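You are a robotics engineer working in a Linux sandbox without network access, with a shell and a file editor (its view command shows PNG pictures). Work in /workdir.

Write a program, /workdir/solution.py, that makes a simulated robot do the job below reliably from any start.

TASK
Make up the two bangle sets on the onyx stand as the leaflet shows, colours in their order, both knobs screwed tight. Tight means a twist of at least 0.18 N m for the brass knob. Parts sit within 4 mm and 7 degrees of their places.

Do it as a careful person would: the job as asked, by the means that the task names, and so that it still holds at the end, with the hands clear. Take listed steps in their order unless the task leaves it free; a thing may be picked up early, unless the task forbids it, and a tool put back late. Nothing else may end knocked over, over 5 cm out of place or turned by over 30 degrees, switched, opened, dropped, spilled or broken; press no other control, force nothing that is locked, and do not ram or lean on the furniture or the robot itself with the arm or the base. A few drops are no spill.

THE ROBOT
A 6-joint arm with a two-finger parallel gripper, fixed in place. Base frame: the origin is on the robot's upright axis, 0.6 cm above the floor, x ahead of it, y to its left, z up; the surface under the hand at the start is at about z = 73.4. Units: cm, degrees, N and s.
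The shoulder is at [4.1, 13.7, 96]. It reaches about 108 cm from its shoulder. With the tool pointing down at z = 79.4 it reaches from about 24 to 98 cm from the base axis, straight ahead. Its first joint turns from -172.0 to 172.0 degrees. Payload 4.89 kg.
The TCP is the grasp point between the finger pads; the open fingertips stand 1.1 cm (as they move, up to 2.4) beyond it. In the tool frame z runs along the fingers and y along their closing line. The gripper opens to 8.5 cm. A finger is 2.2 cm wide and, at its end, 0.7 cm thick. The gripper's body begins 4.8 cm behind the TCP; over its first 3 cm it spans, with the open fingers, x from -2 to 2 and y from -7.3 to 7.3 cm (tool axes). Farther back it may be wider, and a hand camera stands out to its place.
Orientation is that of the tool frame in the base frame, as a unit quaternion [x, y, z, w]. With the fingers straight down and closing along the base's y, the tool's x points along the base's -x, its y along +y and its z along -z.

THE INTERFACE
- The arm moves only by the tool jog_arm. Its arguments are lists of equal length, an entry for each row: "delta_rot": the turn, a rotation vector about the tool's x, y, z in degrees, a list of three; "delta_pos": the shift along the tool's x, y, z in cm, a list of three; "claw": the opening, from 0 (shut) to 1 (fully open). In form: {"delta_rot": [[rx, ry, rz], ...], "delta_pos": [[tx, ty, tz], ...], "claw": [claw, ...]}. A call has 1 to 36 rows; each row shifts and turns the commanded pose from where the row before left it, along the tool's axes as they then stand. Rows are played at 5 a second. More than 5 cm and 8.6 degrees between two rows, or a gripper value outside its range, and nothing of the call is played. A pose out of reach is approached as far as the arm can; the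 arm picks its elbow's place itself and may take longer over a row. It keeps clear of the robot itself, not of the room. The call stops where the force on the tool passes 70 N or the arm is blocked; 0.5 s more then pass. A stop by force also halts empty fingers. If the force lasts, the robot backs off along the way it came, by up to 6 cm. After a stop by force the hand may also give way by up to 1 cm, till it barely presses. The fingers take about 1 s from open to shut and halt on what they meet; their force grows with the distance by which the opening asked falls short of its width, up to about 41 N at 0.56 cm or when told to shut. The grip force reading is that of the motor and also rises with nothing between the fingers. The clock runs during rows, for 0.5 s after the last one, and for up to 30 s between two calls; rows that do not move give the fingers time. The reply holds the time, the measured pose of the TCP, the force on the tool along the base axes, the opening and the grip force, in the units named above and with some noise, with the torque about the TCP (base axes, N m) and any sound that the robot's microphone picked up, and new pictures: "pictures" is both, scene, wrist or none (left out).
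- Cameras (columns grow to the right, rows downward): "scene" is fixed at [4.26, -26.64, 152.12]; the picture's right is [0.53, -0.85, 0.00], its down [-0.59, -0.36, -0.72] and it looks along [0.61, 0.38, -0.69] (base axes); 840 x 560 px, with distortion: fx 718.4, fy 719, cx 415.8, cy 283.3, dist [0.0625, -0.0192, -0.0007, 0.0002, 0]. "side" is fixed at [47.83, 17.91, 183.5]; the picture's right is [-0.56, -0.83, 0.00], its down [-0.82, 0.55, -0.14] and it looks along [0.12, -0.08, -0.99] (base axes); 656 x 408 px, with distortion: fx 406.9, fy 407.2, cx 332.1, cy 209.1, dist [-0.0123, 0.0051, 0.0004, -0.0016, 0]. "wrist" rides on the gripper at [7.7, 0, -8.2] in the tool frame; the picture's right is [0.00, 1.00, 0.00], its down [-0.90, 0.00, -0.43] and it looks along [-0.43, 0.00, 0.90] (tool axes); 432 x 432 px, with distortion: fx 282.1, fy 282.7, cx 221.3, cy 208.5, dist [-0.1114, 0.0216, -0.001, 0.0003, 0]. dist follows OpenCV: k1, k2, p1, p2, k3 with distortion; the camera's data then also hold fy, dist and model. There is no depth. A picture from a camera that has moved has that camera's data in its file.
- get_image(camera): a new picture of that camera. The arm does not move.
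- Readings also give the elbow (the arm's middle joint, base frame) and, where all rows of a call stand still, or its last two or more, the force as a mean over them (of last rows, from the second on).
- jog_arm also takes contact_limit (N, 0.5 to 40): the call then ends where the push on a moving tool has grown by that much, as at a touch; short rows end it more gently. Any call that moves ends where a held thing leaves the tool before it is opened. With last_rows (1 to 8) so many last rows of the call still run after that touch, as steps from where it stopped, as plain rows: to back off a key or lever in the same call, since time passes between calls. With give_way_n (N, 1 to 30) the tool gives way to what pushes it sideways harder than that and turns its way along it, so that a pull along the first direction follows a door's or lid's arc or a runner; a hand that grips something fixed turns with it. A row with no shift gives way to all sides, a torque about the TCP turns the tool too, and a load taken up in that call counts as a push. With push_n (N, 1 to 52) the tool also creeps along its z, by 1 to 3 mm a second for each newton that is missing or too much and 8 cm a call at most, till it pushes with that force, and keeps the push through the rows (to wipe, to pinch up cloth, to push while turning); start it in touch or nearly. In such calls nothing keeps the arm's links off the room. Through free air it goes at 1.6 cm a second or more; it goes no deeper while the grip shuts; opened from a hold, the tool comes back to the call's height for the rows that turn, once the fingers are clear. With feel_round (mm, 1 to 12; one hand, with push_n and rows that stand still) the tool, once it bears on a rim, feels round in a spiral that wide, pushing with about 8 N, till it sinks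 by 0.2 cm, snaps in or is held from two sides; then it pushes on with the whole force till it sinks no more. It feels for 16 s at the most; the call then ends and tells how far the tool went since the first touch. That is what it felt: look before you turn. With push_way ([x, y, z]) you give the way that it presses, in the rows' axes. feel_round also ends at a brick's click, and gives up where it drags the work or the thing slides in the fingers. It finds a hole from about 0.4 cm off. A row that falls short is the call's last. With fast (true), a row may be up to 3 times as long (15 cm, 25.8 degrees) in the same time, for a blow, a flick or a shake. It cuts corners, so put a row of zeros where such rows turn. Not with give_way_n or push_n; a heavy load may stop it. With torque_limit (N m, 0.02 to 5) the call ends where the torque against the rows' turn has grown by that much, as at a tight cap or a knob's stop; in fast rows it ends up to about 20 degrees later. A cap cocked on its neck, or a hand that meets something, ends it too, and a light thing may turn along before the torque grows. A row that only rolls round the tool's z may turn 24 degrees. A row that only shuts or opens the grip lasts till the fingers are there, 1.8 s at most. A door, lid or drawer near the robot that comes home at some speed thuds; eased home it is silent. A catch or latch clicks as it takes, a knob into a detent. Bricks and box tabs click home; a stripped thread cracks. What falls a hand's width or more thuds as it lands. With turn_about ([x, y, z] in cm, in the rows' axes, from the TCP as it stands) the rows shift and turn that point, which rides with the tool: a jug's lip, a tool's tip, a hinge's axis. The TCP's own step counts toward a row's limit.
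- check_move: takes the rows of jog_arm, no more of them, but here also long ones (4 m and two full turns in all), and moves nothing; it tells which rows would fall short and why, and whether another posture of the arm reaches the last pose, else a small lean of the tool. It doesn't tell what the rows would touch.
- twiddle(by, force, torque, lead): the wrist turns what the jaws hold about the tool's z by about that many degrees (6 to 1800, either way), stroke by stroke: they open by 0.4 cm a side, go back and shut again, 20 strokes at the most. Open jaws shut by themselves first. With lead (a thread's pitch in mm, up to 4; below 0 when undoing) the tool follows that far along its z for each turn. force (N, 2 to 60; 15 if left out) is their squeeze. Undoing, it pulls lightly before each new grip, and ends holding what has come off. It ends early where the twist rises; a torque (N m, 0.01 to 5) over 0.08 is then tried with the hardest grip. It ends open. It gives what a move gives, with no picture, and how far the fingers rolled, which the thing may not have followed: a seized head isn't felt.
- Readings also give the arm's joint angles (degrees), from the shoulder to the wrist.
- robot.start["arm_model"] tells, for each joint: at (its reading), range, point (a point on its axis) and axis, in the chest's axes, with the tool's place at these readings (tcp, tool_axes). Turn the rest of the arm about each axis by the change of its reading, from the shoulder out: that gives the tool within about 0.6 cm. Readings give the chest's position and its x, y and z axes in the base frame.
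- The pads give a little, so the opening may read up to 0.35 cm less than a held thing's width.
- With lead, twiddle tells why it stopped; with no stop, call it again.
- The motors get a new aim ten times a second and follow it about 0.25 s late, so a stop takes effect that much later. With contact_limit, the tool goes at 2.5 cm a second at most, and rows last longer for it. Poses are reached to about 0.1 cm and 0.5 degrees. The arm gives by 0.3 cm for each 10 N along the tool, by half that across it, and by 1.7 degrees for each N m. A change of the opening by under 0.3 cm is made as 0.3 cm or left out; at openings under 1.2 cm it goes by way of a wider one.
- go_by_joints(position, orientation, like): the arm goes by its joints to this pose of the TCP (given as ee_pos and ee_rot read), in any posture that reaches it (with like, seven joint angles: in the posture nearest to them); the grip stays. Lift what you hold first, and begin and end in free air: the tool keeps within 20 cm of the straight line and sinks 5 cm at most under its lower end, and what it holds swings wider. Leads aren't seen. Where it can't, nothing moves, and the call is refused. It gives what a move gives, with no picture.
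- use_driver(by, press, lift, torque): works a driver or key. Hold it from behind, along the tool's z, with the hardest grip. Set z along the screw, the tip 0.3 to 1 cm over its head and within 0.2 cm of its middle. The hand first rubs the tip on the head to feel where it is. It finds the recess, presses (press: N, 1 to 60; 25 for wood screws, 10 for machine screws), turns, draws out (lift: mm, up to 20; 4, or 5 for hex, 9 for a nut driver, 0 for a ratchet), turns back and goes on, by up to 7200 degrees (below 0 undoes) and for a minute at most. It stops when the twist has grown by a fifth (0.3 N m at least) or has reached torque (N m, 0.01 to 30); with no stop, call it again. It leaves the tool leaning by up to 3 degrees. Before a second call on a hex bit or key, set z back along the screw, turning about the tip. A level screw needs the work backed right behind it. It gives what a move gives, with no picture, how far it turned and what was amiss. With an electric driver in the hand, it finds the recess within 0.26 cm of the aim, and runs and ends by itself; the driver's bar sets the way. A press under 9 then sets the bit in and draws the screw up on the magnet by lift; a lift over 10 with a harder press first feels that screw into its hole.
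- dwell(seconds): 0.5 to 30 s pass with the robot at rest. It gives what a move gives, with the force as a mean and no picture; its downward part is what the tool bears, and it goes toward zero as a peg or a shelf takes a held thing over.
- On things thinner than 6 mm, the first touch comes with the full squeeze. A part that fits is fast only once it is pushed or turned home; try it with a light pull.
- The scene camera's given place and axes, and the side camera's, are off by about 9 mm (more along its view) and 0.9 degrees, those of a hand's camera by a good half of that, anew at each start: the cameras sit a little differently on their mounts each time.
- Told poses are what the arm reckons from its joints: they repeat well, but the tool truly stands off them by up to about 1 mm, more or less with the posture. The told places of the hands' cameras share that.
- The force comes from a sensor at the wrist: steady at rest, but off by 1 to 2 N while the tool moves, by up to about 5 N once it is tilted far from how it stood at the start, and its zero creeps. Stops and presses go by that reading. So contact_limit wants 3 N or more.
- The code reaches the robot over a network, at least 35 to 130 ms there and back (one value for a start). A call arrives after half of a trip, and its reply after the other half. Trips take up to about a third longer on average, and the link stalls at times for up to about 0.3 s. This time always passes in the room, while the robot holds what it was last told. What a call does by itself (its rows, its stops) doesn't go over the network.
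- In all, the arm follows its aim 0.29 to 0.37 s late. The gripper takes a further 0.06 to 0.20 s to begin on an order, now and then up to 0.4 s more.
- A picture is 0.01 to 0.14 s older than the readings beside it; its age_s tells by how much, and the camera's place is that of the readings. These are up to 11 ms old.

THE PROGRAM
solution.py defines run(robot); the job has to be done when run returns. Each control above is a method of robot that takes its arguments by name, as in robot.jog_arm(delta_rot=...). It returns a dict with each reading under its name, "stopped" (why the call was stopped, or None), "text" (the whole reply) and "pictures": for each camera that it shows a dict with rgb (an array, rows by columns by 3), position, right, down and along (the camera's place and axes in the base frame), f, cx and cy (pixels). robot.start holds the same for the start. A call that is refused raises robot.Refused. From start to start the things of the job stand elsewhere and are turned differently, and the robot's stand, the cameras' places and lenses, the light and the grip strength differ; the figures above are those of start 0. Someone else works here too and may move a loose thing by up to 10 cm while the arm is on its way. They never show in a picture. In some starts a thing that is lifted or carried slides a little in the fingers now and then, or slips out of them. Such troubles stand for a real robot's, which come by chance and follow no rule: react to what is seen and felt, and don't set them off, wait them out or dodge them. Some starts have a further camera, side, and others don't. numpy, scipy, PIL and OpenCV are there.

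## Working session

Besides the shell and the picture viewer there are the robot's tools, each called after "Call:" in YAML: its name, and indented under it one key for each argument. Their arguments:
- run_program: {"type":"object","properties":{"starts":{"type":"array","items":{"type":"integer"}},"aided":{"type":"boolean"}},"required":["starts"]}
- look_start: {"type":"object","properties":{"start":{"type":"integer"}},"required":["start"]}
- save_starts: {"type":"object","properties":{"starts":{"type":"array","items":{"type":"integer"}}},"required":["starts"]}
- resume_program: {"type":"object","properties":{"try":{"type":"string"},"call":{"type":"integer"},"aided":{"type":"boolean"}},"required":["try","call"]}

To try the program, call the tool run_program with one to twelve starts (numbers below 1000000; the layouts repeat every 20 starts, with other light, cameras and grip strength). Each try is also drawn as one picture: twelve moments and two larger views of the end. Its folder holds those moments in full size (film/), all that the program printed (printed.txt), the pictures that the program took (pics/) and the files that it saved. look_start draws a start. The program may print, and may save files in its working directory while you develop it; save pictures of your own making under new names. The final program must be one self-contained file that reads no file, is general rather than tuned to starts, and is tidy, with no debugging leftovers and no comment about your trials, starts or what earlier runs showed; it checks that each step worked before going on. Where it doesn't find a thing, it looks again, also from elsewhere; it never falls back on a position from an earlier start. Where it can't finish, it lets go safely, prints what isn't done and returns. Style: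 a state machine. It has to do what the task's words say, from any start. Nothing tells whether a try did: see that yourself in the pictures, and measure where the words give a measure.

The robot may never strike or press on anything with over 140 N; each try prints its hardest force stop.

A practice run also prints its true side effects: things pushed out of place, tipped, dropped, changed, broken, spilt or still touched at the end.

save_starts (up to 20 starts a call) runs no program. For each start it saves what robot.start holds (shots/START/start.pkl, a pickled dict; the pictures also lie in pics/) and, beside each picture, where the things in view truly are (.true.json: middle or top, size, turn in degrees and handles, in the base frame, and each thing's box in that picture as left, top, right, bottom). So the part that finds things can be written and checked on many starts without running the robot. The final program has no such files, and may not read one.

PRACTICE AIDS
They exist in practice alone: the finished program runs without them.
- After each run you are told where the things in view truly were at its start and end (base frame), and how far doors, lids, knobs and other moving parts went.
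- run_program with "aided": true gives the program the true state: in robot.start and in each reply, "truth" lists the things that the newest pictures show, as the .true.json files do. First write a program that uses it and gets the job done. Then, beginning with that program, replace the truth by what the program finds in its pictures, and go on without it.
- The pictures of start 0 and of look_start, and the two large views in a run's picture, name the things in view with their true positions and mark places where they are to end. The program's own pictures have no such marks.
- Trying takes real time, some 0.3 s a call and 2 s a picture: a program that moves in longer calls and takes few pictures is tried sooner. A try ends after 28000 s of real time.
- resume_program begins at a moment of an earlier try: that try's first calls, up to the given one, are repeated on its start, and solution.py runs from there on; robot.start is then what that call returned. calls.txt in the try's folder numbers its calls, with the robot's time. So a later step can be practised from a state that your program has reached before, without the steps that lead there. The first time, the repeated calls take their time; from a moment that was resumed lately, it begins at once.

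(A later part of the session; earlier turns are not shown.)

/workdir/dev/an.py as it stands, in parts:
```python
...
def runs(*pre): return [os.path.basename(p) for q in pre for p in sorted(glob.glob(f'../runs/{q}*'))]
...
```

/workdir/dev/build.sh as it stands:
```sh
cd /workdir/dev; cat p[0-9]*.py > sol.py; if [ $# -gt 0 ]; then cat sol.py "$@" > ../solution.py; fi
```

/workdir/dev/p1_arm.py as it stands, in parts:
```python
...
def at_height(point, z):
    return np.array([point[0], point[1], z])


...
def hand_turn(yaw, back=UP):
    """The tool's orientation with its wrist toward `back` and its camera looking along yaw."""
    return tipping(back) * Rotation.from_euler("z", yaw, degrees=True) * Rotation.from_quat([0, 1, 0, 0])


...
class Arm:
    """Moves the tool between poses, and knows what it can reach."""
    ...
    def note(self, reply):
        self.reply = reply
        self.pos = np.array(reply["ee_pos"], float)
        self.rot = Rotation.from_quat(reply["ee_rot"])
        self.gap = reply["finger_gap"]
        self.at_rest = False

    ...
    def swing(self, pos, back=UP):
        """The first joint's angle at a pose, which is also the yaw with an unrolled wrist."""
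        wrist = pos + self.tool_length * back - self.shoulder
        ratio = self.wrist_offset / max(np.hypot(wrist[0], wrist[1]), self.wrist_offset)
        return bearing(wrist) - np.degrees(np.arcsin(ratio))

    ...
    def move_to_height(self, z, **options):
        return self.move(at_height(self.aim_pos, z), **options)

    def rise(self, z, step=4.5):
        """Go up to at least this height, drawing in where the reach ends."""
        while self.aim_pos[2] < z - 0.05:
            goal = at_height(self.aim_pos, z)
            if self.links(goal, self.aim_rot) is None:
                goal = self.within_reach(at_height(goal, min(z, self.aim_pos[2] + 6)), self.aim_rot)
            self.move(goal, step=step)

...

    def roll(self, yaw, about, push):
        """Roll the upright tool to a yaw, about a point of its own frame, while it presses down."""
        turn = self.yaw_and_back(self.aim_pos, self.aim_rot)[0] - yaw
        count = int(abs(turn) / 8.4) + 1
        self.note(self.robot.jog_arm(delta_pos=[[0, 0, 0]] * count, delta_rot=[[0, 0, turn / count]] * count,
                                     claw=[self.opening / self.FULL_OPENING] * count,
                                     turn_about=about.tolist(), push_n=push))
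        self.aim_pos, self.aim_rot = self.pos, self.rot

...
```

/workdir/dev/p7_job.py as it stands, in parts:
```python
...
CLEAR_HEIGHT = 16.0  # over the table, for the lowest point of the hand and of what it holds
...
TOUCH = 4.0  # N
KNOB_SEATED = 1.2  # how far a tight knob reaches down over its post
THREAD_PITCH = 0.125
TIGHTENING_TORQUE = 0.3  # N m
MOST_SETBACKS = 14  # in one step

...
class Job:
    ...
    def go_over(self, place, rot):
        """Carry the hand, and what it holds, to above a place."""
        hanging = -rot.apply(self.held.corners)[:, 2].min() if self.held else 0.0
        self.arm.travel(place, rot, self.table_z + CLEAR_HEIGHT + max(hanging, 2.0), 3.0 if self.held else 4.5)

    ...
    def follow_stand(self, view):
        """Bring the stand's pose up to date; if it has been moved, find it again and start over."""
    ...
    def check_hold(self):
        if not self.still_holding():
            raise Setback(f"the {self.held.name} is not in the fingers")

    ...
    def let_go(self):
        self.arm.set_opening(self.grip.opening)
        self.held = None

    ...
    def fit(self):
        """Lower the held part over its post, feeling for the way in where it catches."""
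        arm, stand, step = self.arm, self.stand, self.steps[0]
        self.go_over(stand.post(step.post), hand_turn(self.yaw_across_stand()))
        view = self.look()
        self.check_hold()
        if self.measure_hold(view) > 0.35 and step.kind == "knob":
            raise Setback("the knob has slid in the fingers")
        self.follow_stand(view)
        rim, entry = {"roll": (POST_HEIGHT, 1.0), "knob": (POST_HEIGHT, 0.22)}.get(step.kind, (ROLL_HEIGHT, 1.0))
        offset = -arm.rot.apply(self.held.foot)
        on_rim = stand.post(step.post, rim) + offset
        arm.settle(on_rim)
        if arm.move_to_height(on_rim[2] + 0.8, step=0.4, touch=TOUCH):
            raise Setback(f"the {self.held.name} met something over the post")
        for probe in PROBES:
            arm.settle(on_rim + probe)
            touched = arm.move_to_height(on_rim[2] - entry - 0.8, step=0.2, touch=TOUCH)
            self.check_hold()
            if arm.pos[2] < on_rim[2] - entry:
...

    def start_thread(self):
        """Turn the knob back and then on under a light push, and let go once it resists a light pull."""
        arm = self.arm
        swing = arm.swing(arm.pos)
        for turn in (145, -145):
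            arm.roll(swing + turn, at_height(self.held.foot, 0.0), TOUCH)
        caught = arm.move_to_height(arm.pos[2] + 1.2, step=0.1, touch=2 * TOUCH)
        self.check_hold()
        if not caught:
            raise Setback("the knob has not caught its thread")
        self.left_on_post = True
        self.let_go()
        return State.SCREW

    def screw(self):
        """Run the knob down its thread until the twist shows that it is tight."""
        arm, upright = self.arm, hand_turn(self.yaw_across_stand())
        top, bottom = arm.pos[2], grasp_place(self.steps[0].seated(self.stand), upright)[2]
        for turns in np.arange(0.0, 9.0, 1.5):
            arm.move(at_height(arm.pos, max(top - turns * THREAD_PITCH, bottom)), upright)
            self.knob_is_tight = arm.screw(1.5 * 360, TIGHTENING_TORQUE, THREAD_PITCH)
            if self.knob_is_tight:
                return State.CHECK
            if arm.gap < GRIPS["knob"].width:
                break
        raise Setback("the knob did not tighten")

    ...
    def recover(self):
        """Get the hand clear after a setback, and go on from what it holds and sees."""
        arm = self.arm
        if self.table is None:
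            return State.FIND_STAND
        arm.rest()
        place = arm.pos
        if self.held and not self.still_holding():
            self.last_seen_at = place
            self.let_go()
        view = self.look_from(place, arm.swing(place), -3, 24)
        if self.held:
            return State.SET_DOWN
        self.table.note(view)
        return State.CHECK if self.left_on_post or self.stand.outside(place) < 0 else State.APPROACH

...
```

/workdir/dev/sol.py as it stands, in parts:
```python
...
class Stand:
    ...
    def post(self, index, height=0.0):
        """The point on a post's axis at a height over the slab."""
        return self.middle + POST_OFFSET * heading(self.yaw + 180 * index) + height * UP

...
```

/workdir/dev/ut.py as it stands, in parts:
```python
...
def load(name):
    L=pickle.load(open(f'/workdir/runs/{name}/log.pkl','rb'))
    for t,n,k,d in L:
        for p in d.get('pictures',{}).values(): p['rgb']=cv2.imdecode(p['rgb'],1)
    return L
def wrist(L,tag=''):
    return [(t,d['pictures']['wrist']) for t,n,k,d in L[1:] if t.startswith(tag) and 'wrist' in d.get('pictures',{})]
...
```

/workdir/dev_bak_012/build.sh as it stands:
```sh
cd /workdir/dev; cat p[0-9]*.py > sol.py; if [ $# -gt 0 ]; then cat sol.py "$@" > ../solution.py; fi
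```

Call:
resume_program:
  try: "022_start1004"
  call: 462
  aided: true

```text
start 1004: the program ran to its end; ended at 738 s after 33 calls; force stops 0; side effects: bs knob0 is still touched; picture: runs/024_start1004/film.png
truly, at the start (base frame, cm): onyx bangle stand middle [69.8, -39.5, 80.0], turned 33.0 degrees; velvet roll middle [87.8, -15.6, 78.2], turned 64.0 degrees; gold stone bangle middle [80.7, -23.1, 74.4], turned 64.0 degrees; red stone bangle middle [55.1, -17.9, 74.3], turned -43.0 degrees; white stone bangle middle [96.2, -8.3, 74.2], turned -50.0 degrees; white stone bangle middle [88.1, -3.3, 74.2], turned -20.0 degrees; red stone bangle middle [64.6, -11.2, 74.3], turned 177.0 degrees; gold stone bangle middle [72.9, -16.3, 74.4], turned -44.0 degrees; velvet roll middle [49.4, -60.9, 78.2], turned 6.0 degrees; blue stone bangle middle [55.5, -33.8, 74.4], turned -43.0 degrees; pink stone bangle middle [39.9, -52.1, 74.3], turned -145.0 degrees; green stone bangle middle [65.2, -24.9, 74.2], turned -151.0 degrees; green stone bangle middle [31.6, -45.9, 74.2], turned 147.0 degrees; pink stone bangle middle [44.7, -37.5, 74.3], turned -166.0 degrees; blue stone bangle middle [54.7, -53.4, 74.4], turned 161.0 degrees; brass knob middle [89.0, -28.9, 74.9], turned -30.0 degrees
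truly, at the end (base frame, cm): onyx bangle stand middle [69.7, -39.4, 80.0], turned 34.0 degrees; velvet roll middle [65.0, -42.6, 80.6], turned 43.0 degrees; gold stone bangle middle [74.5, -36.1, 76.8], turned -8.0 degrees; red stone bangle middle [74.5, -36.1, 78.2], turned 56.0 degrees; white stone bangle middle [74.5, -36.2, 79.5], turned -61.0 degrees; white stone bangle middle [74.5, -36.1, 80.7], turned -64.0 degrees; red stone bangle middle [74.5, -36.2, 81.9], turned 146.0 degrees; gold stone bangle middle [74.5, -36.1, 83.4], turned -60.0 degrees; velvet roll middle [74.5, -36.1, 80.6], turned 29.0 degrees; blue stone bangle middle [64.9, -42.7, 83.4], turned -53.0 degrees; pink stone bangle middle [64.9, -42.6, 81.9], turned -133.0 degrees; green stone bangle middle [64.8, -42.8, 79.5], turned 146.0 degrees; green stone bangle middle [64.9, -42.7, 80.7], turned -58.0 degrees; pink stone bangle middle [64.9, -42.8, 78.2], turned -44.0 degrees; blue stone bangle middle [64.9, -42.7, 76.8], turned 164.0 degrees; brass knob middle [74.5, -36.1, 87.3], turned -55.0 degrees
[{'name': 'brass knob', 'centre': [74.6, -36.3, 87.3], 'size': [5.6, 5.3, 2.6], 'yaw': -59.0, 'tilt': 0, 'foot_top_z': [86.0, 88.6]}]
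725.9 [74.56, -36.23, 89.07] gap 2.97 F [0.1, -0.2, 0.8] M [0.04, 0.03, 0.0] 18.8 stopped in row 9: the force on the tool  [([69.8, -39.5, 80.0], None, 0), ([74.6, -36.3, 87.3], None, 0)]
727.1 [74.69, -36.34, 89.04] gap 3.0 F [2.8, 0.6, 2.3] M [-0.03, 0.04, -0.7] 3.9  [([69.7, -39.4, 80.0], None, 0), ([74.6, -36.2, 87.3], None, 0)]
728.4 [74.54, -36.23, 89.05] gap 2.97 F [0.6, 2.4, 2.7] M [0.08, 0.08, -0.48] -14.8  [([69.7, -39.4, 80.0], None, 0), ([74.6, -36.2, 87.3], None, 0)]
729.5 [74.74, -36.22, 89.06] gap 2.97 F [4.6, 2.4, 2.7] M [0.06, -0.13, -0.74] -29.6  [([69.7, -39.4, 80.0], None, 0), ([74.6, -36.2, 87.3], None, 0)]
730.8 [74.42, -36.25, 89.06] gap 2.97 F [-4.7, 2.0, 4.0] M [0.12, 0.16, -0.37] -47.6  [([69.7, -39.4, 80.0], None, 0), ([74.6, -36.2, 87.3], None, 0)]
732.0 [74.61, -36.18, 89.06] gap 2.97 F [1.7, 3.2, 2.7] M [0.17, 0.02, -0.81] -62.4  [([69.7, -39.4, 80.0], None, 0), ([74.6, -36.2, 87.3], None, 0)]
733.3 [74.36, -36.39, 89.05] gap 2.97 F [-3.4, 0.1, 3.5] M [0.15, 0.29, -0.46] -80.2  [([69.7, -39.4, 80.0], None, 0), ([74.6, -36.2, 87.3], None, 0)]
734.4 [74.55, -36.27, 89.04] gap 2.97 F [-1.2, 3.3, 2.6] M [0.1, 0.06, -0.89] -94.7  [([69.7, -39.4, 80.0], None, 0), ([74.6, -36.2, 87.3], None, 0)]
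735.7 [74.62, -36.0, 89.06] gap 2.97 F [2.0, 9.7, 3.2] M [0.27, -0.03, -0.43] -113.6  [([69.7, -39.4, 80.0], None, 0), ([74.6, -36.2, 87.3], None, 0)]
736.9 [74.56, -36.29, 89.04] gap 2.97 F [-0.4, 3.1, 3.4] M [0.07, 0.09, -0.75] -127.7  [([69.7, -39.4, 80.0], None, 0), ([74.6, -36.2, 87.3], None, 0)]
738.2 [74.62, -36.47, 89.05] gap 3.0 F [2.8, -4.0, 2.4] M [0.01, 0.05, -0.61] -145.6  [([69.7, -39.4, 80.0], None, 0), ([74.5, -36.1, 87.3], None, 0)]
```

```bash
cd /workdir/dev; cp ../solution_v3.py ../solution.py; cat > t29.py <<'E'
from an import *
for n in runs('021'):
    L=load(n); print(n)
    for i,(t,nm,k,d) in enumerate(L):
        if t.startswith('start_thread') or (t.startswith('fit') and L[i+1][0].startswith('start_thread')):
            kn=[(x['centre'],x['yaw']) for x in d.get('truth',[]) if 'knob' in x['name']]
            print(' ',i,t,len(k.get('claw',[])),d['ee_pos'],d['finger_gap'],d['force'],d['moment'],d['joint angles'][-1],(d['stopped'] or '')[:30],d.get('heard',''))
E
python t29.py; ls ../runs | tail -30
```

```text
021_start21
  136 fit 14 10 [68.13, -29.7, 89.22] 2.97 [0.0, 0.8, 1.1] [-0.11, 0.06, 0.02] 3.6 stopped in row 9: the force on 
  137 start_thread 14 18 [68.16, -29.75, 88.97] 2.97 [0.3, 0.4, 3.4] [-0.05, 0.02, -0.38] -144.3  
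  138 start_thread 14 35 [68.2, -29.71, 88.88] 2.97 [0.1, 0.1, 0.9] [-0.09, -0.05, 0.04] 144.2  
  139 start_thread 14 13 [68.2, -29.71, 88.88] 2.97 [-0.7, 0.7, -3.4] [-0.06, 0.01, 0.0] 144.3 stopped in row 6: the force on 
  140 start_thread 14 1 [68.2, -29.71, 88.88] 4.97 [0.0, 0.6, 0.1] [-0.1, 0.0, 0.0] 144.3  
  174 fit 15 10 [60.64, -38.55, 89.16] 2.97 [-0.6, 0.4, -1.9] [-0.11, -0.04, -0.01] -6.5 stopped in row 9: the force on 
  175 start_thread 15 17 [60.6, -38.47, 88.91] 3.0 [-0.5, 0.6, 0.3] [-0.06, -0.02, -0.2] -144.5  
  176 start_thread 15 35 [60.57, -38.52, 88.82] 3.0 [-3.1, 1.8, 3.4] [-0.02, 0.03, 0.05] 144.5  
  177 start_thread 15 13 [60.61, -38.56, 88.83] 3.0 [-0.7, -1.2, -1.2] [0.1, 0.09, 0.01] 144.6 stopped in row 7: the force on 
  178 start_thread 15 1 [60.61, -38.56, 88.83] 5.05 [0.8, 0.0, 0.6] [0.0, 0.13, 0.01] 144.5  
021_start32
  137 fit 14 10 [61.96, -31.08, 89.55] 2.99 [0.5, -0.9, -1.4] [0.07, 0.05, 0.01] 14.9 stopped in row 9: the force on 
  138 start_thread 14 20 [61.99, -31.24, 89.4] 2.96 [0.1, -2.5, 2.6] [-0.05, 0.0, -0.21] -144.5  
  139 start_thread 14 35 [62.11, -31.1, 89.3] 2.96 [3.7, -0.8, 0.6] [-0.06, -0.2, 0.02] 144.2  
  140 start_thread 14 13 [62.04, -30.99, 89.31] 2.96 [1.4, 2.2, -0.6] [0.04, -0.08, 0.0] 144.2 stopped in row 8: the force on 
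  141 start_thread 14 1 [62.0, -31.11, 89.35] 4.99 [-0.1, -0.8, 0.3] [0.13, -0.02, 0.0] 144.7  
  175 fit 15 10 [52.38, -37.57, 89.77] 2.96 [-0.5, -0.7, -1.7] [0.08, -0.09, 0.02] 3.4 stopped in row 9: the force on 
  176 start_thread 15 18 [52.35, -37.63, 89.33] 2.96 [0.7, -0.9, 0.5] [0.16, 0.0, -0.26] -144.6  
  177 start_thread 15 35 [52.39, -37.63, 89.22] 2.96 [0.7, -1.1, 2.8] [0.17, 0.11, 0.02] 144.6  
  178 start_thread 15 13 [52.39, -37.63, 89.22] 2.96 [-0.7, -1.0, -4.2] [0.19, 0.02, -0.03] 144.5 stopped in row 7: the force on 
  179 start_thread 15 1 [52.39, -37.63, 89.22] 4.99 [0.2, -0.7, 0.1] [0.09, 0.02, -0.01] 144.5  
021_start8
  147 fit 14 7 [53.08, -24.34, 89.68] 2.97 [-1.0, 1.1, -0.7] [-0.11, 0.04, -0.02] 76.9 stopped in row 6: the force on 
  148 start_thread 14 27 [53.06, -24.42, 89.48] 2.97 [-0.9, -5.2, 1.8] [-0.21, -0.01, -0.02] -144.9  
  149 start_thread 14 35 [53.11, -24.38, 89.38] 2.97 [1.2, -3.2, 2.5] [-0.13, 0.0, 0.04] 144.8  
  150 start_thread 14 13 [53.1, -24.37, 89.38] 2.97 [0.0, 0.9, -2.4] [-0.16, -0.04, -0.03] 144.9 stopped in row 6: the force on 
  151 start_thread 14 1 [53.1, -24.37, 89.39] 5.04 [-0.1, 1.1, 0.4] [-0.16, -0.01, 0.0] 144.8  
  227 fit 15 10 [63.14, -30.02, 89.43] 2.97 [-0.2, 1.0, -1.4] [-0.12, -0.02, 0.02] 79.6 stopped in row 9: the force on 
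  228 start_thread 15 27 [63.11, -30.02, 89.18] 2.97 [-0.7, 1.7, 3.5] [-0.2, -0.01, -0.41] -144.6  
  229 start_thread 15 35 [63.09, -30.08, 89.06] 2.97 [-0.3, 1.1, 3.4] [-0.14, 0.02, 0.05] 144.6  
  230 start_thread 15 13 [63.1, -30.08, 89.06] 2.97 [-1.1, 1.5, -3.1] [-0.13, -0.04, -0.02] 144.3 stopped in row 7: the force on 
  231 start_thread 15 1 [63.1, -30.08, 89.06] 5.0 [0.2, 0.8, 0.6] [-0.1, 0.02, 0.01] 144.3  
021_start9
  154 fit 14 10 [69.14, 19.9, 89.6] 2.97 [0.3, 0.4, -1.5] [-0.01, 0.04, 0.03] 4.7 stopped in row 9: the force on 
  155 start_thread 14 18 [69.21, 19.76, 89.44] 2.97 [-2.8, -1.2, 1.6] [0.01, 0.03, -0.55] -143.9  
  156 start_thread 14 35 [69.39, 20.15, 89.32] 2.97 [5.4, 5.8, 2.6] [0.12, -0.12, 0.03] 143.6  
  157 start_thread 14 13 [69.16, 20.09, 89.34] 2.97 [1.1, 3.8, -1.6] [0.03, 0.05, -0.04] 143.8 stopped in row 8: the force on 
  158 start_thread 14 1 [69.16, 20.1, 89.35] 4.96 [0.1, -0.4, -0.3] [0.04, 0.02, 0.0] 143.8  
  200 fit 15 10 [69.43, 8.29, 89.58] 2.97 [0.3, -0.2, 0.8] [0.03, 0.05, 0.01] -6.7 stopped in row 9: the force on 
  201 start_thread 15 17 [69.24, 8.39, 89.43] 2.97 [-2.5, 2.8, 1.6] [0.1, 0.09, -0.24] -144.6  
  202 start_thread 15 35 [69.21, 8.17, 89.35] 2.97 [-4.3, 0.5, 3.3] [-0.05, 0.0, 0.03] 144.4  
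  203 start_thread 15 13 [69.27, 8.17, 89.33] 2.97 [1.4, 0.1, -1.2] [-0.06, 0.1, 0.02] 144.5 stopped in row 8: the force on 
  204 start_thread 15 1 [69.32, 8.24, 89.36] 5.01 [0.3, 0.3, -0.1] [-0.06, 0.04, 0.0] 144.5  
012_start11
012_start12
012_start15
012_start16
013_start17
013_start18
013_start19
014_start3
016_start101
016_start202
016_start303
016_start408
016_start500
016_start607
017_start408
018_start101
019_start101
020_start101
021_start21
021_start32
021_start8
021_start9
022_start1004
022_start1105
022_start1206
022_start1309
022_start1410
022_start1511
023_start1004
024_start1004
```

```bash
cd /workdir/dev; python - <<'E'
def sub(f,a,b):
    s=open(f).read(); assert s.count(a)==1,(f,a,s.count(a)); open(f,'w').write(s.replace(a,b))
def between(f,a,b,t):
    s=open(f).read(); i=s.index(a); j=s.index(b,i); open(f,'w').write(s[:i]+t+s[j:])
between('p1_arm.py','    def roll(self','    def screw(self','''    def roll(self, degrees, about, push, torque):
        """Roll the tool about a point of its own frame while it presses down, unless this torque resists."""
        count = int(degrees / 8.0) + 1
        self.note(self.robot.jog_arm(delta_pos=[[0, 0, 0]] * count, delta_rot=[[0, 0, degrees / count]] * count,
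                                     claw=[self.opening / self.FULL_OPENING] * count,
                                     turn_about=about.tolist(), push_n=push, torque_limit=torque))
        self.aim_pos, self.aim_rot = self.pos, self.rot

''')
sub('p7_job.py','THREAD_PITCH = 0.125\n','THREAD_PITCH = 0.125\nFIRST_TURN = 180.0  # starts a knob on its thread\n')
sub('p7_job.py','''        self.follow_stand(view)
        rim, entry =''','''        self.follow_stand(view)
        if step.kind == "knob":
            self.go_over(stand.post(step.post), hand_turn(arm.swing(arm.pos) + FIRST_TURN / 2))
        rim, entry =''')
between('p7_job.py','    def start_thread(self','        caught =','''    def start_thread(self):
        """Give the knob its first turn under a light push, and let go once it resists a light pull."""
        arm = self.arm
        arm.roll(FIRST_TURN, at_height(self.held.foot, 0.0), TOUCH, TIGHTENING_TORQUE)
        self.check_hold()
''')
sub('p7_job.py','''            self.last_seen_at = place
            self.let_go()
''','''            self.last_seen_at = place
            if arm.gap < 0.1:
                arm.rise(self.table_z + CLEAR_HEIGHT + 2.0)
            self.let_go()
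''')
E
cat > rs3.py <<'E'


def show(robot, d):
    t = robot.get_image(camera='scene')['truth']
    k = [(x['centre'], x.get('yaw'), x.get('tilt')) for x in t if 'knob' in x['name'] or 'stand' in x['name']]
    print(d['time_s'], d['ee_pos'], 'gap', d['finger_gap'], 'F', d['force'], 'M', d['moment'], d['joint angles'][-1], (d['stopped'] or '')[:140], k)
def run(robot):
    arm = Arm(robot); arm.opening = 0.0
    show(robot, robot.start)
    arm.roll(20, np.zeros(3), TOUCH, 0.3); show(robot, arm.reply)
    print(arm.move_to_height(arm.pos[2] + 1.2, step=0.1, touch=2 * TOUCH)); show(robot, arm.reply)
    arm.roll(100, np.zeros(3), TOUCH, 0.3); show(robot, arm.reply)
    print(arm.move_to_height(arm.pos[2] + 1.2, step=0.1, touch=2 * TOUCH)); show(robot, arm.reply)
E
sh build.sh rs3.py
```

```text
(no output)
```

Call:
resume_program:
  try: "022_start1004"
  call: 462
  aided: true

```text
start 1004: the program ran to its end; ended at 735 s after 9 calls; force stops 0; side effects: bs knob0 is still touched; picture: runs/025_start1004/film.png
truly, at the start (base frame, cm): onyx bangle stand middle [69.8, -39.5, 80.0], turned 33.0 degrees; velvet roll middle [87.8, -15.6, 78.2], turned 64.0 degrees; gold stone bangle middle [80.7, -23.1, 74.4], turned 64.0 degrees; red stone bangle middle [55.1, -17.9, 74.3], turned -43.0 degrees; white stone bangle middle [96.2, -8.3, 74.2], turned -50.0 degrees; white stone bangle middle [88.1, -3.3, 74.2], turned -20.0 degrees; red stone bangle middle [64.6, -11.2, 74.3], turned 177.0 degrees; gold stone bangle middle [72.9, -16.3, 74.4], turned -44.0 degrees; velvet roll middle [49.4, -60.9, 78.2], turned 6.0 degrees; blue stone bangle middle [55.5, -33.8, 74.4], turned -43.0 degrees; pink stone bangle middle [39.9, -52.1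, 74.3], turned -145.0 degrees; green stone bangle middle [65.2, -24.9, 74.2], turned -151.0 degrees; green stone bangle middle [31.6, -45.9, 74.2], turned 147.0 degrees; pink stone bangle middle [44.7, -37.5, 74.3], turned -166.0 degrees; blue stone bangle middle [54.7, -53.4, 74.4], turned 161.0 degrees; brass knob middle [89.0, -28.9, 74.9], turned -30.0 degrees
truly, at the end (base frame, cm): onyx bangle stand middle [69.8, -39.5, 80.0], turned 33.0 degrees; velvet roll middle [64.9, -42.7, 80.6], turned 43.0 degrees; gold stone bangle middle [74.6, -36.3, 76.8], turned -8.0 degrees; red stone bangle middle [74.5, -36.3, 78.2], turned 55.0 degrees; white stone bangle middle [74.6, -36.4, 79.5], turned -62.0 degrees; white stone bangle middle [74.5, -36.3, 80.7], turned -64.0 degrees; red stone bangle middle [74.6, -36.4, 81.9], turned 145.0 degrees; gold stone bangle middle [74.6, -36.3, 83.4], turned -60.0 degrees; velvet roll middle [74.5, -36.3, 80.6], turned 28.0 degrees; blue stone bangle middle [64.9, -42.8, 83.4], turned -54.0 degrees; pink stone bangle middle [64.9, -42.7, 81.9], turned -134.0 degrees; green stone bangle middle [64.8, -42.8, 79.5], turned 146.0 degrees; green stone bangle middle [64.9, -42.7, 80.7], turned -59.0 degrees; pink stone bangle middle [64.9, -42.8, 78.2], turned -44.0 degrees; blue stone bangle middle [64.9, -42.7, 76.8], turned 163.0 degrees; brass knob middle [74.6, -36.3, 87.2], turned -179.0 degrees
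725.9 [74.56, -36.23, 89.07] gap 2.97 F [0.1, -0.2, 0.8] M [0.04, 0.03, 0.0] 18.8 stopped in row 9: the force on the tool changed by as much as was asked; the commanded pose now lies on the row's line, as far along as the  [([69.8, -39.5, 80.0], 33.0, 0), ([74.6, -36.3, 87.3], -59.0, 0)]
727.2 [74.58, -36.23, 89.06] gap 2.97 F [0.7, 2.0, 2.8] M [0.15, 0.06, 0.04] 38.6  [([69.8, -39.5, 80.0], 33.0, 0), ([74.6, -36.3, 87.3], -79.0, 0)]
True
729.3 [74.58, -36.23, 89.07] gap 2.97 F [0.6, -0.2, -1.8] M [0.12, 0.04, 0.0] 38.6 stopped in row 8: the force on the tool changed by as much as was asked; the commanded pose now lies on the row's line, as far along as the  [([69.8, -39.5, 80.0], 33.0, 0), ([74.6, -36.3, 87.3], -79.0, 0)]
732.6 [74.65, -36.25, 89.04] gap 2.97 F [2.9, 1.8, 3.0] M [0.12, 0.09, 0.02] 138.9  [([69.8, -39.5, 80.0], 33.0, 0), ([74.6, -36.3, 87.2], -179.0, 0)]
True
734.8 [74.64, -36.24, 89.04] gap 2.97 F [-0.1, 0.5, -1.5] M [0.01, -0.01, 0.01] 138.9 stopped in row 8: the force on the tool changed by as much as was asked; the commanded pose now lies on the row's line, as far along as the  [([69.8, -39.5, 80.0], 33.0, 0), ([74.6, -36.3, 87.2], -179.0, 0)]
```

```bash
cd /workdir/dev; cp ../solution_v3.py ../solution.py; cat > t30.py <<'E'
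from an import *
import sys
R={}
for n in runs(*sys.argv[1:]):
    L=load(n)
    for i,(t,nm,k,d) in enumerate(L):
        if 'force' in d and nm!='get_image':
            F=np.array(d['force']); M=np.array(d['moment'])
            R.setdefault(t.split()[0],[]).append((np.hypot(*F[:2]),abs(F[2]),np.hypot(*M[:2]),abs(M[2]),n,i,t))
for s,X in R.items():
    print(s,len(X),' | '.join('%s %.2f %s:%d'%(nm,*[max(X,key=lambda x:x[j])[q] for q in (j,4,5)]) for j,nm in enumerate(('Fxy','Fz','Mxy','Mz'))))
E
python t30.py 010 011 012 013 021
cd ../runs; for n in 022_start1105 022_start1410; do python - $n <<'E'
import sys,glob,json
n=sys.argv[1]
fs=sorted(glob.glob(n+'/pics/*wrist.json')); print(n,len(fs))
print(' '.join('%s:%.0f'%(f.split('/')[-1][:3],json.load(open(f))['position'][2]) for f in fs))
E
done
```

```text
start 23 Fxy 0.00 010_start1:0 | Fz 0.00 010_start1:0 | Mxy 0.00 010_start1:0 | Mz 0.00 010_start1:0
find_stand 69 Fxy 1.25 013_start19:6 | Fz 0.70 011_start5:6 | Mxy 0.18 013_start19:5 | Mz 0.02 010_start3:5
measure_stand 546 Fxy 1.84 011_start2:27 | Fz 1.50 021_start8:38 | Mxy 0.26 011_start2:27 | Mz 0.04 011_start4:35
survey 506 Fxy 2.22 012_start11:927 | Fz 1.40 011_start2:514 | Mxy 0.32 012_start11:927 | Mz 0.05 021_start8:59
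approach 823 Fxy 2.56 013_start17:311 | Fz 2.50 012_start15:190 | Mxy 0.27 012_start11:292 | Mz 0.23 013_start17:311
pick 3019 Fxy 3.11 013_start17:437 | Fz 4.40 012_start11:249 | Mxy 0.35 012_start11:1025 | Mz 0.36 013_start17:437
fit 3070 Fxy 6.86 010_start1:656 | Fz 28.40 010_start1:656 | Mxy 0.34 010_start7:117 | Mz 0.19 013_start17:106
check 1372 Fxy 1.93 012_start11:889 | Fz 2.20 011_start8:558 | Mxy 0.27 012_start11:889 | Mz 0.04 010_start1:208
recover 344 Fxy 6.94 010_start1:657 | Fz 29.00 010_start1:657 | Mxy 0.32 012_start11:1029 | Mz 0.18 013_start17:108
set_down 207 Fxy 2.84 013_start17:308 | Fz 3.20 013_start18:111 | Mxy 0.33 013_start17:309 | Mz 0.30 013_start17:308
screw 360 Fxy 2.02 010_start7:540 | Fz 2.10 010_start1:553 | Mxy 0.28 011_start8:446 | Mz 0.04 010_start1:552
withdraw 23 Fxy 1.60 011_start8:560 | Fz 1.60 010_start1:750 | Mxy 0.21 011_start8:560 | Mz 0.07 012_start11:1054
search 717 Fxy 2.36 012_start11:1011 | Fz 1.50 013_start19:813 | Mxy 0.32 012_start11:1011 | Mz 0.10 013_start19:813
start_thread 32 Fxy 7.92 021_start9:156 | Fz 4.20 021_start32:178 | Mxy 0.21 021_start8:148 | Mz 0.55 021_start9:155
022_start1105 97
000:108 003:108 008:112 011:101 015:101 018:101 022:101 025:101 029:101 032:101 036:104 039:110 052:115 055:115 059:115 062:115 066:115 069:115 073:115 076:115 080:101 087:95 098:107 112:101 115:101 122:95 129:107 140:101 144:101 150:88 157:101 168:101 172:101 178:88 188:101 200:101 204:101 209:87 217:101 227:101 231:101 237:87 245:101 255:101 259:101 264:87 271:101 280:101 284:101 289:87 296:101 308:101 312:109 316:101 322:87 329:101 342:101 345:101 351:87 359:101 370:101 373:101 378:87 385:101 398:101 401:101 407:87 414:101 423:101 426:101 432:88 439:101 449:101 452:101 458:88 465:101 475:101 478:101 484:88 491:102 515:101 524:101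 529:89 533:107 536:109 539:109 542:109 545:109 548:109 551:109 557:88 564:102 568:107 578:101 584:89 593:102 614:101
022_start1410 111
000:111 003:111 007:112 011:101 014:101 018:101 022:101 025:101 029:101 032:101 036:104 039:110 054:115 058:115 061:115 065:115 068:115 072:115 075:115 079:115 083:101 089:95 100:107 115:101 118:101 124:95 132:107 143:101 147:101 153:87 161:101 171:101 174:101 180:87 190:101 202:101 206:101 212:87 218:101 230:101 233:101 239:87 246:101 259:101 262:101 267:87 274:101 284:101 287:101 292:87 300:101 310:101 314:101 319:87 327:101 340:101 344:101 349:87 357:101 367:101 370:101 376:87 382:101 391:101 395:95 400:83 415:101 420:87 427:101 440:101 443:101 449:87 456:101 469:101 473:101 479:87 488:101 499:101 502:101 507:88 514:101 536:101 545:101 550:88 561:107 564:109 567:109 570:109 573:109 576:109 580:109 584:109 587:109 590:109 593:109 596:109 599:109 605:81 619:100 623:107 626:109 629:109 633:109 636:109 639:109 642:109 647:93 662:101 667:89 674:102 695:101
```

```bash
cd /workdir/runs; cat > ../dev/mont.py <<'E'
import sys,cv2,numpy as np,glob
ims=[];run=None
for a in sys.argv[1:]:
    if '_' in a: run=a; continue
    im=cv2.imread(glob.glob(f'/workdir/runs/{run}/pics/{int(a):03d}_wrist.png')[0]); cv2.putText(im,run[9:]+' '+a,(3,20),0,.7,(255,0,0),2); ims.append(cv2.resize(im,(380,380),interpolation=cv2.INTER_AREA))
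while len(ims)%4: ims.append(ims[0]*0)
cv2.imwrite('/workdir/v/a.png',np.vstack([np.hstack(ims[i:i+4]) for i in range(0,len(ims),4)]))
E
python ../dev/mont.py 022_start1105 524 529 557 564 022_start1410 550 561 605 619 623 647 662 667
```

```text
(no output)
```

View /workdir/v/a.png

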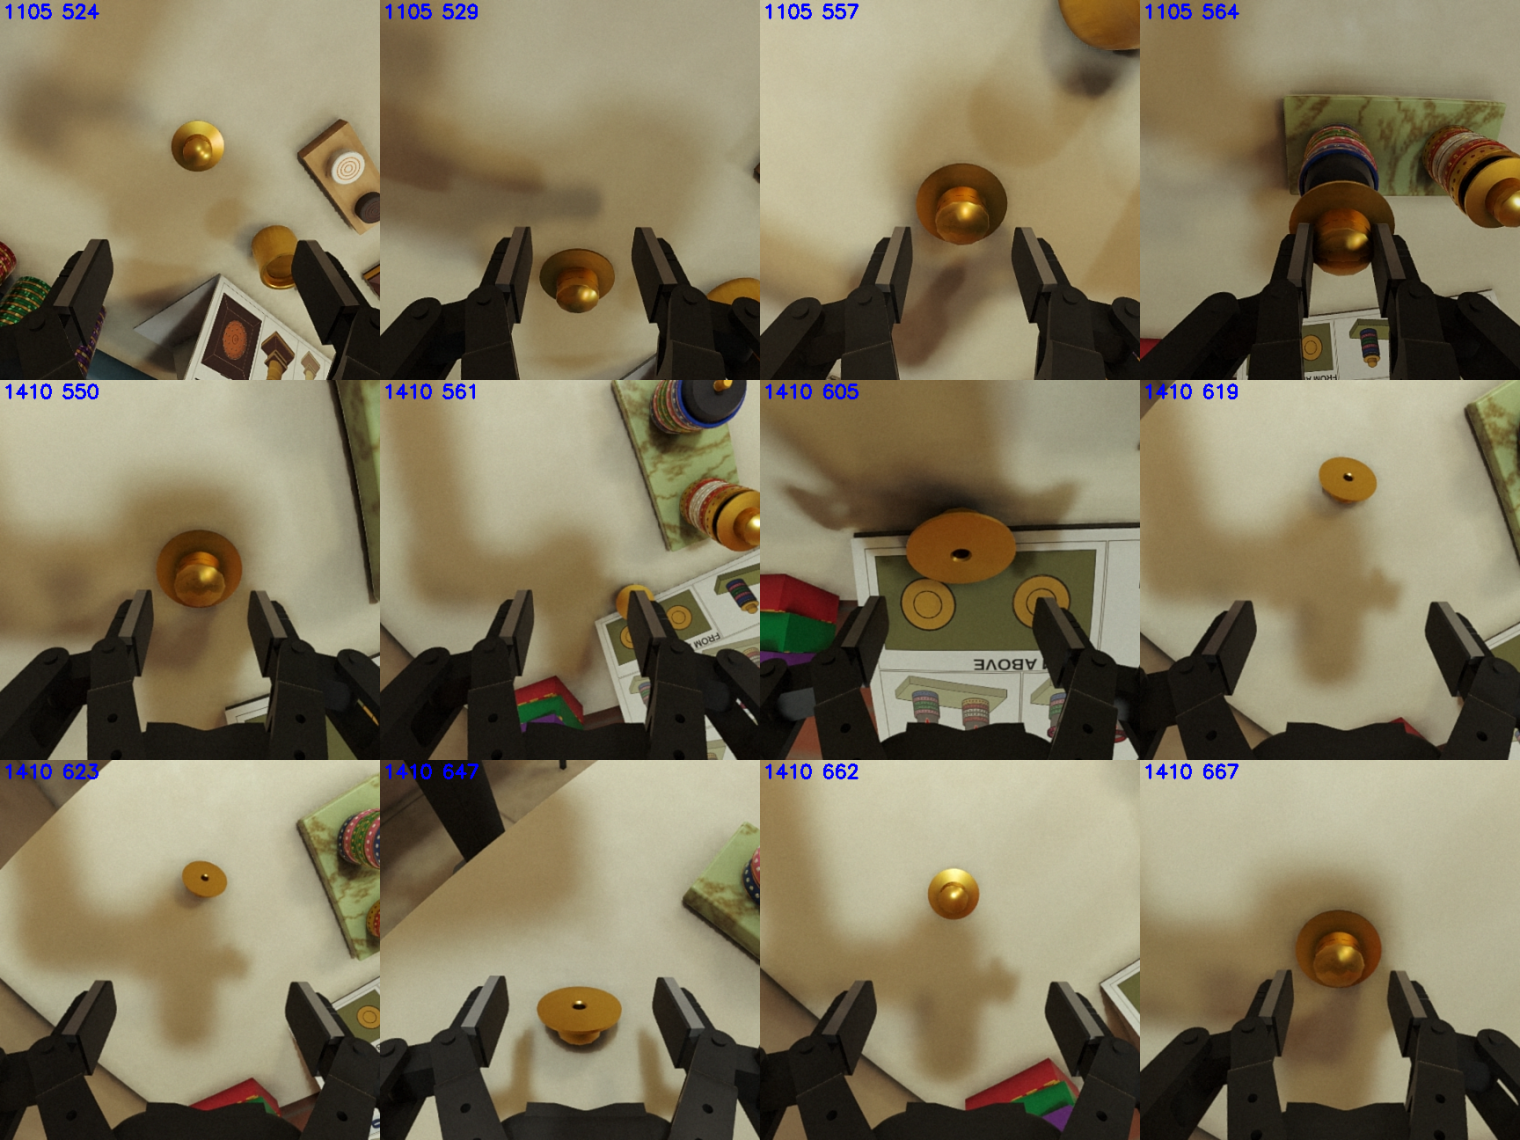

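```bash
cd /workdir/dev; sh build.sh; diff ../solution_v3.py sol.py; awk 'length>120' sol.py | wc -l; cp sol.py ../solution.py; cp sol.py ../solution_v4.py
```

```text
225,229c225,228
<     def roll(self, yaw, about, push):
<         """Roll the upright tool to a yaw, about a point of its own frame, while it presses down."""
<         turn = self.yaw_and_back(self.aim_pos, self.aim_rot)[0] - yaw
<         count = int(abs(turn) / 8.4) + 1
<         self.note(self.robot.jog_arm(delta_pos=[[0, 0, 0]] * count, delta_rot=[[0, 0, turn / count]] * count,
---
>     def roll(self, degrees, about, push, torque):
>         """Roll the tool about a point of its own frame while it presses down, unless this torque resists."""
>         count = int(degrees / 8.0) + 1
>         self.note(self.robot.jog_arm(delta_pos=[[0, 0, 0]] * count, delta_rot=[[0, 0, degrees / count]] * count,
231c230
<                                      turn_about=about.tolist(), push_n=push))
---
>                                      turn_about=about.tolist(), push_n=push, torque_limit=torque))
1024a1024
> FIRST_TURN = 180.0  # starts a knob on its thread
1345a1346,1347
>         if step.kind == "knob":
>             self.go_over(stand.post(step.post), hand_turn(arm.swing(arm.pos) + FIRST_TURN / 2))
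1376c1378
<         """Turn the knob back and then on under a light push, and let go once it resists a light pull."""
---
>         """Give the knob its first turn under a light push, and let go once it resists a light pull."""
1378,1380c1380,1381
<         swing = arm.swing(arm.pos)
<         for turn in (145, -145):
<             arm.roll(swing + turn, at_height(self.held.foot, 0.0), TOUCH)
---
>         arm.roll(FIRST_TURN, at_height(self.held.foot, 0.0), TOUCH, TIGHTENING_TORQUE)
>         self.check_hold()
1437a1439,1440
>             if arm.gap < 0.1:
>                 arm.rise(self.table_z + CLEAR_HEIGHT + 2.0)
0
```

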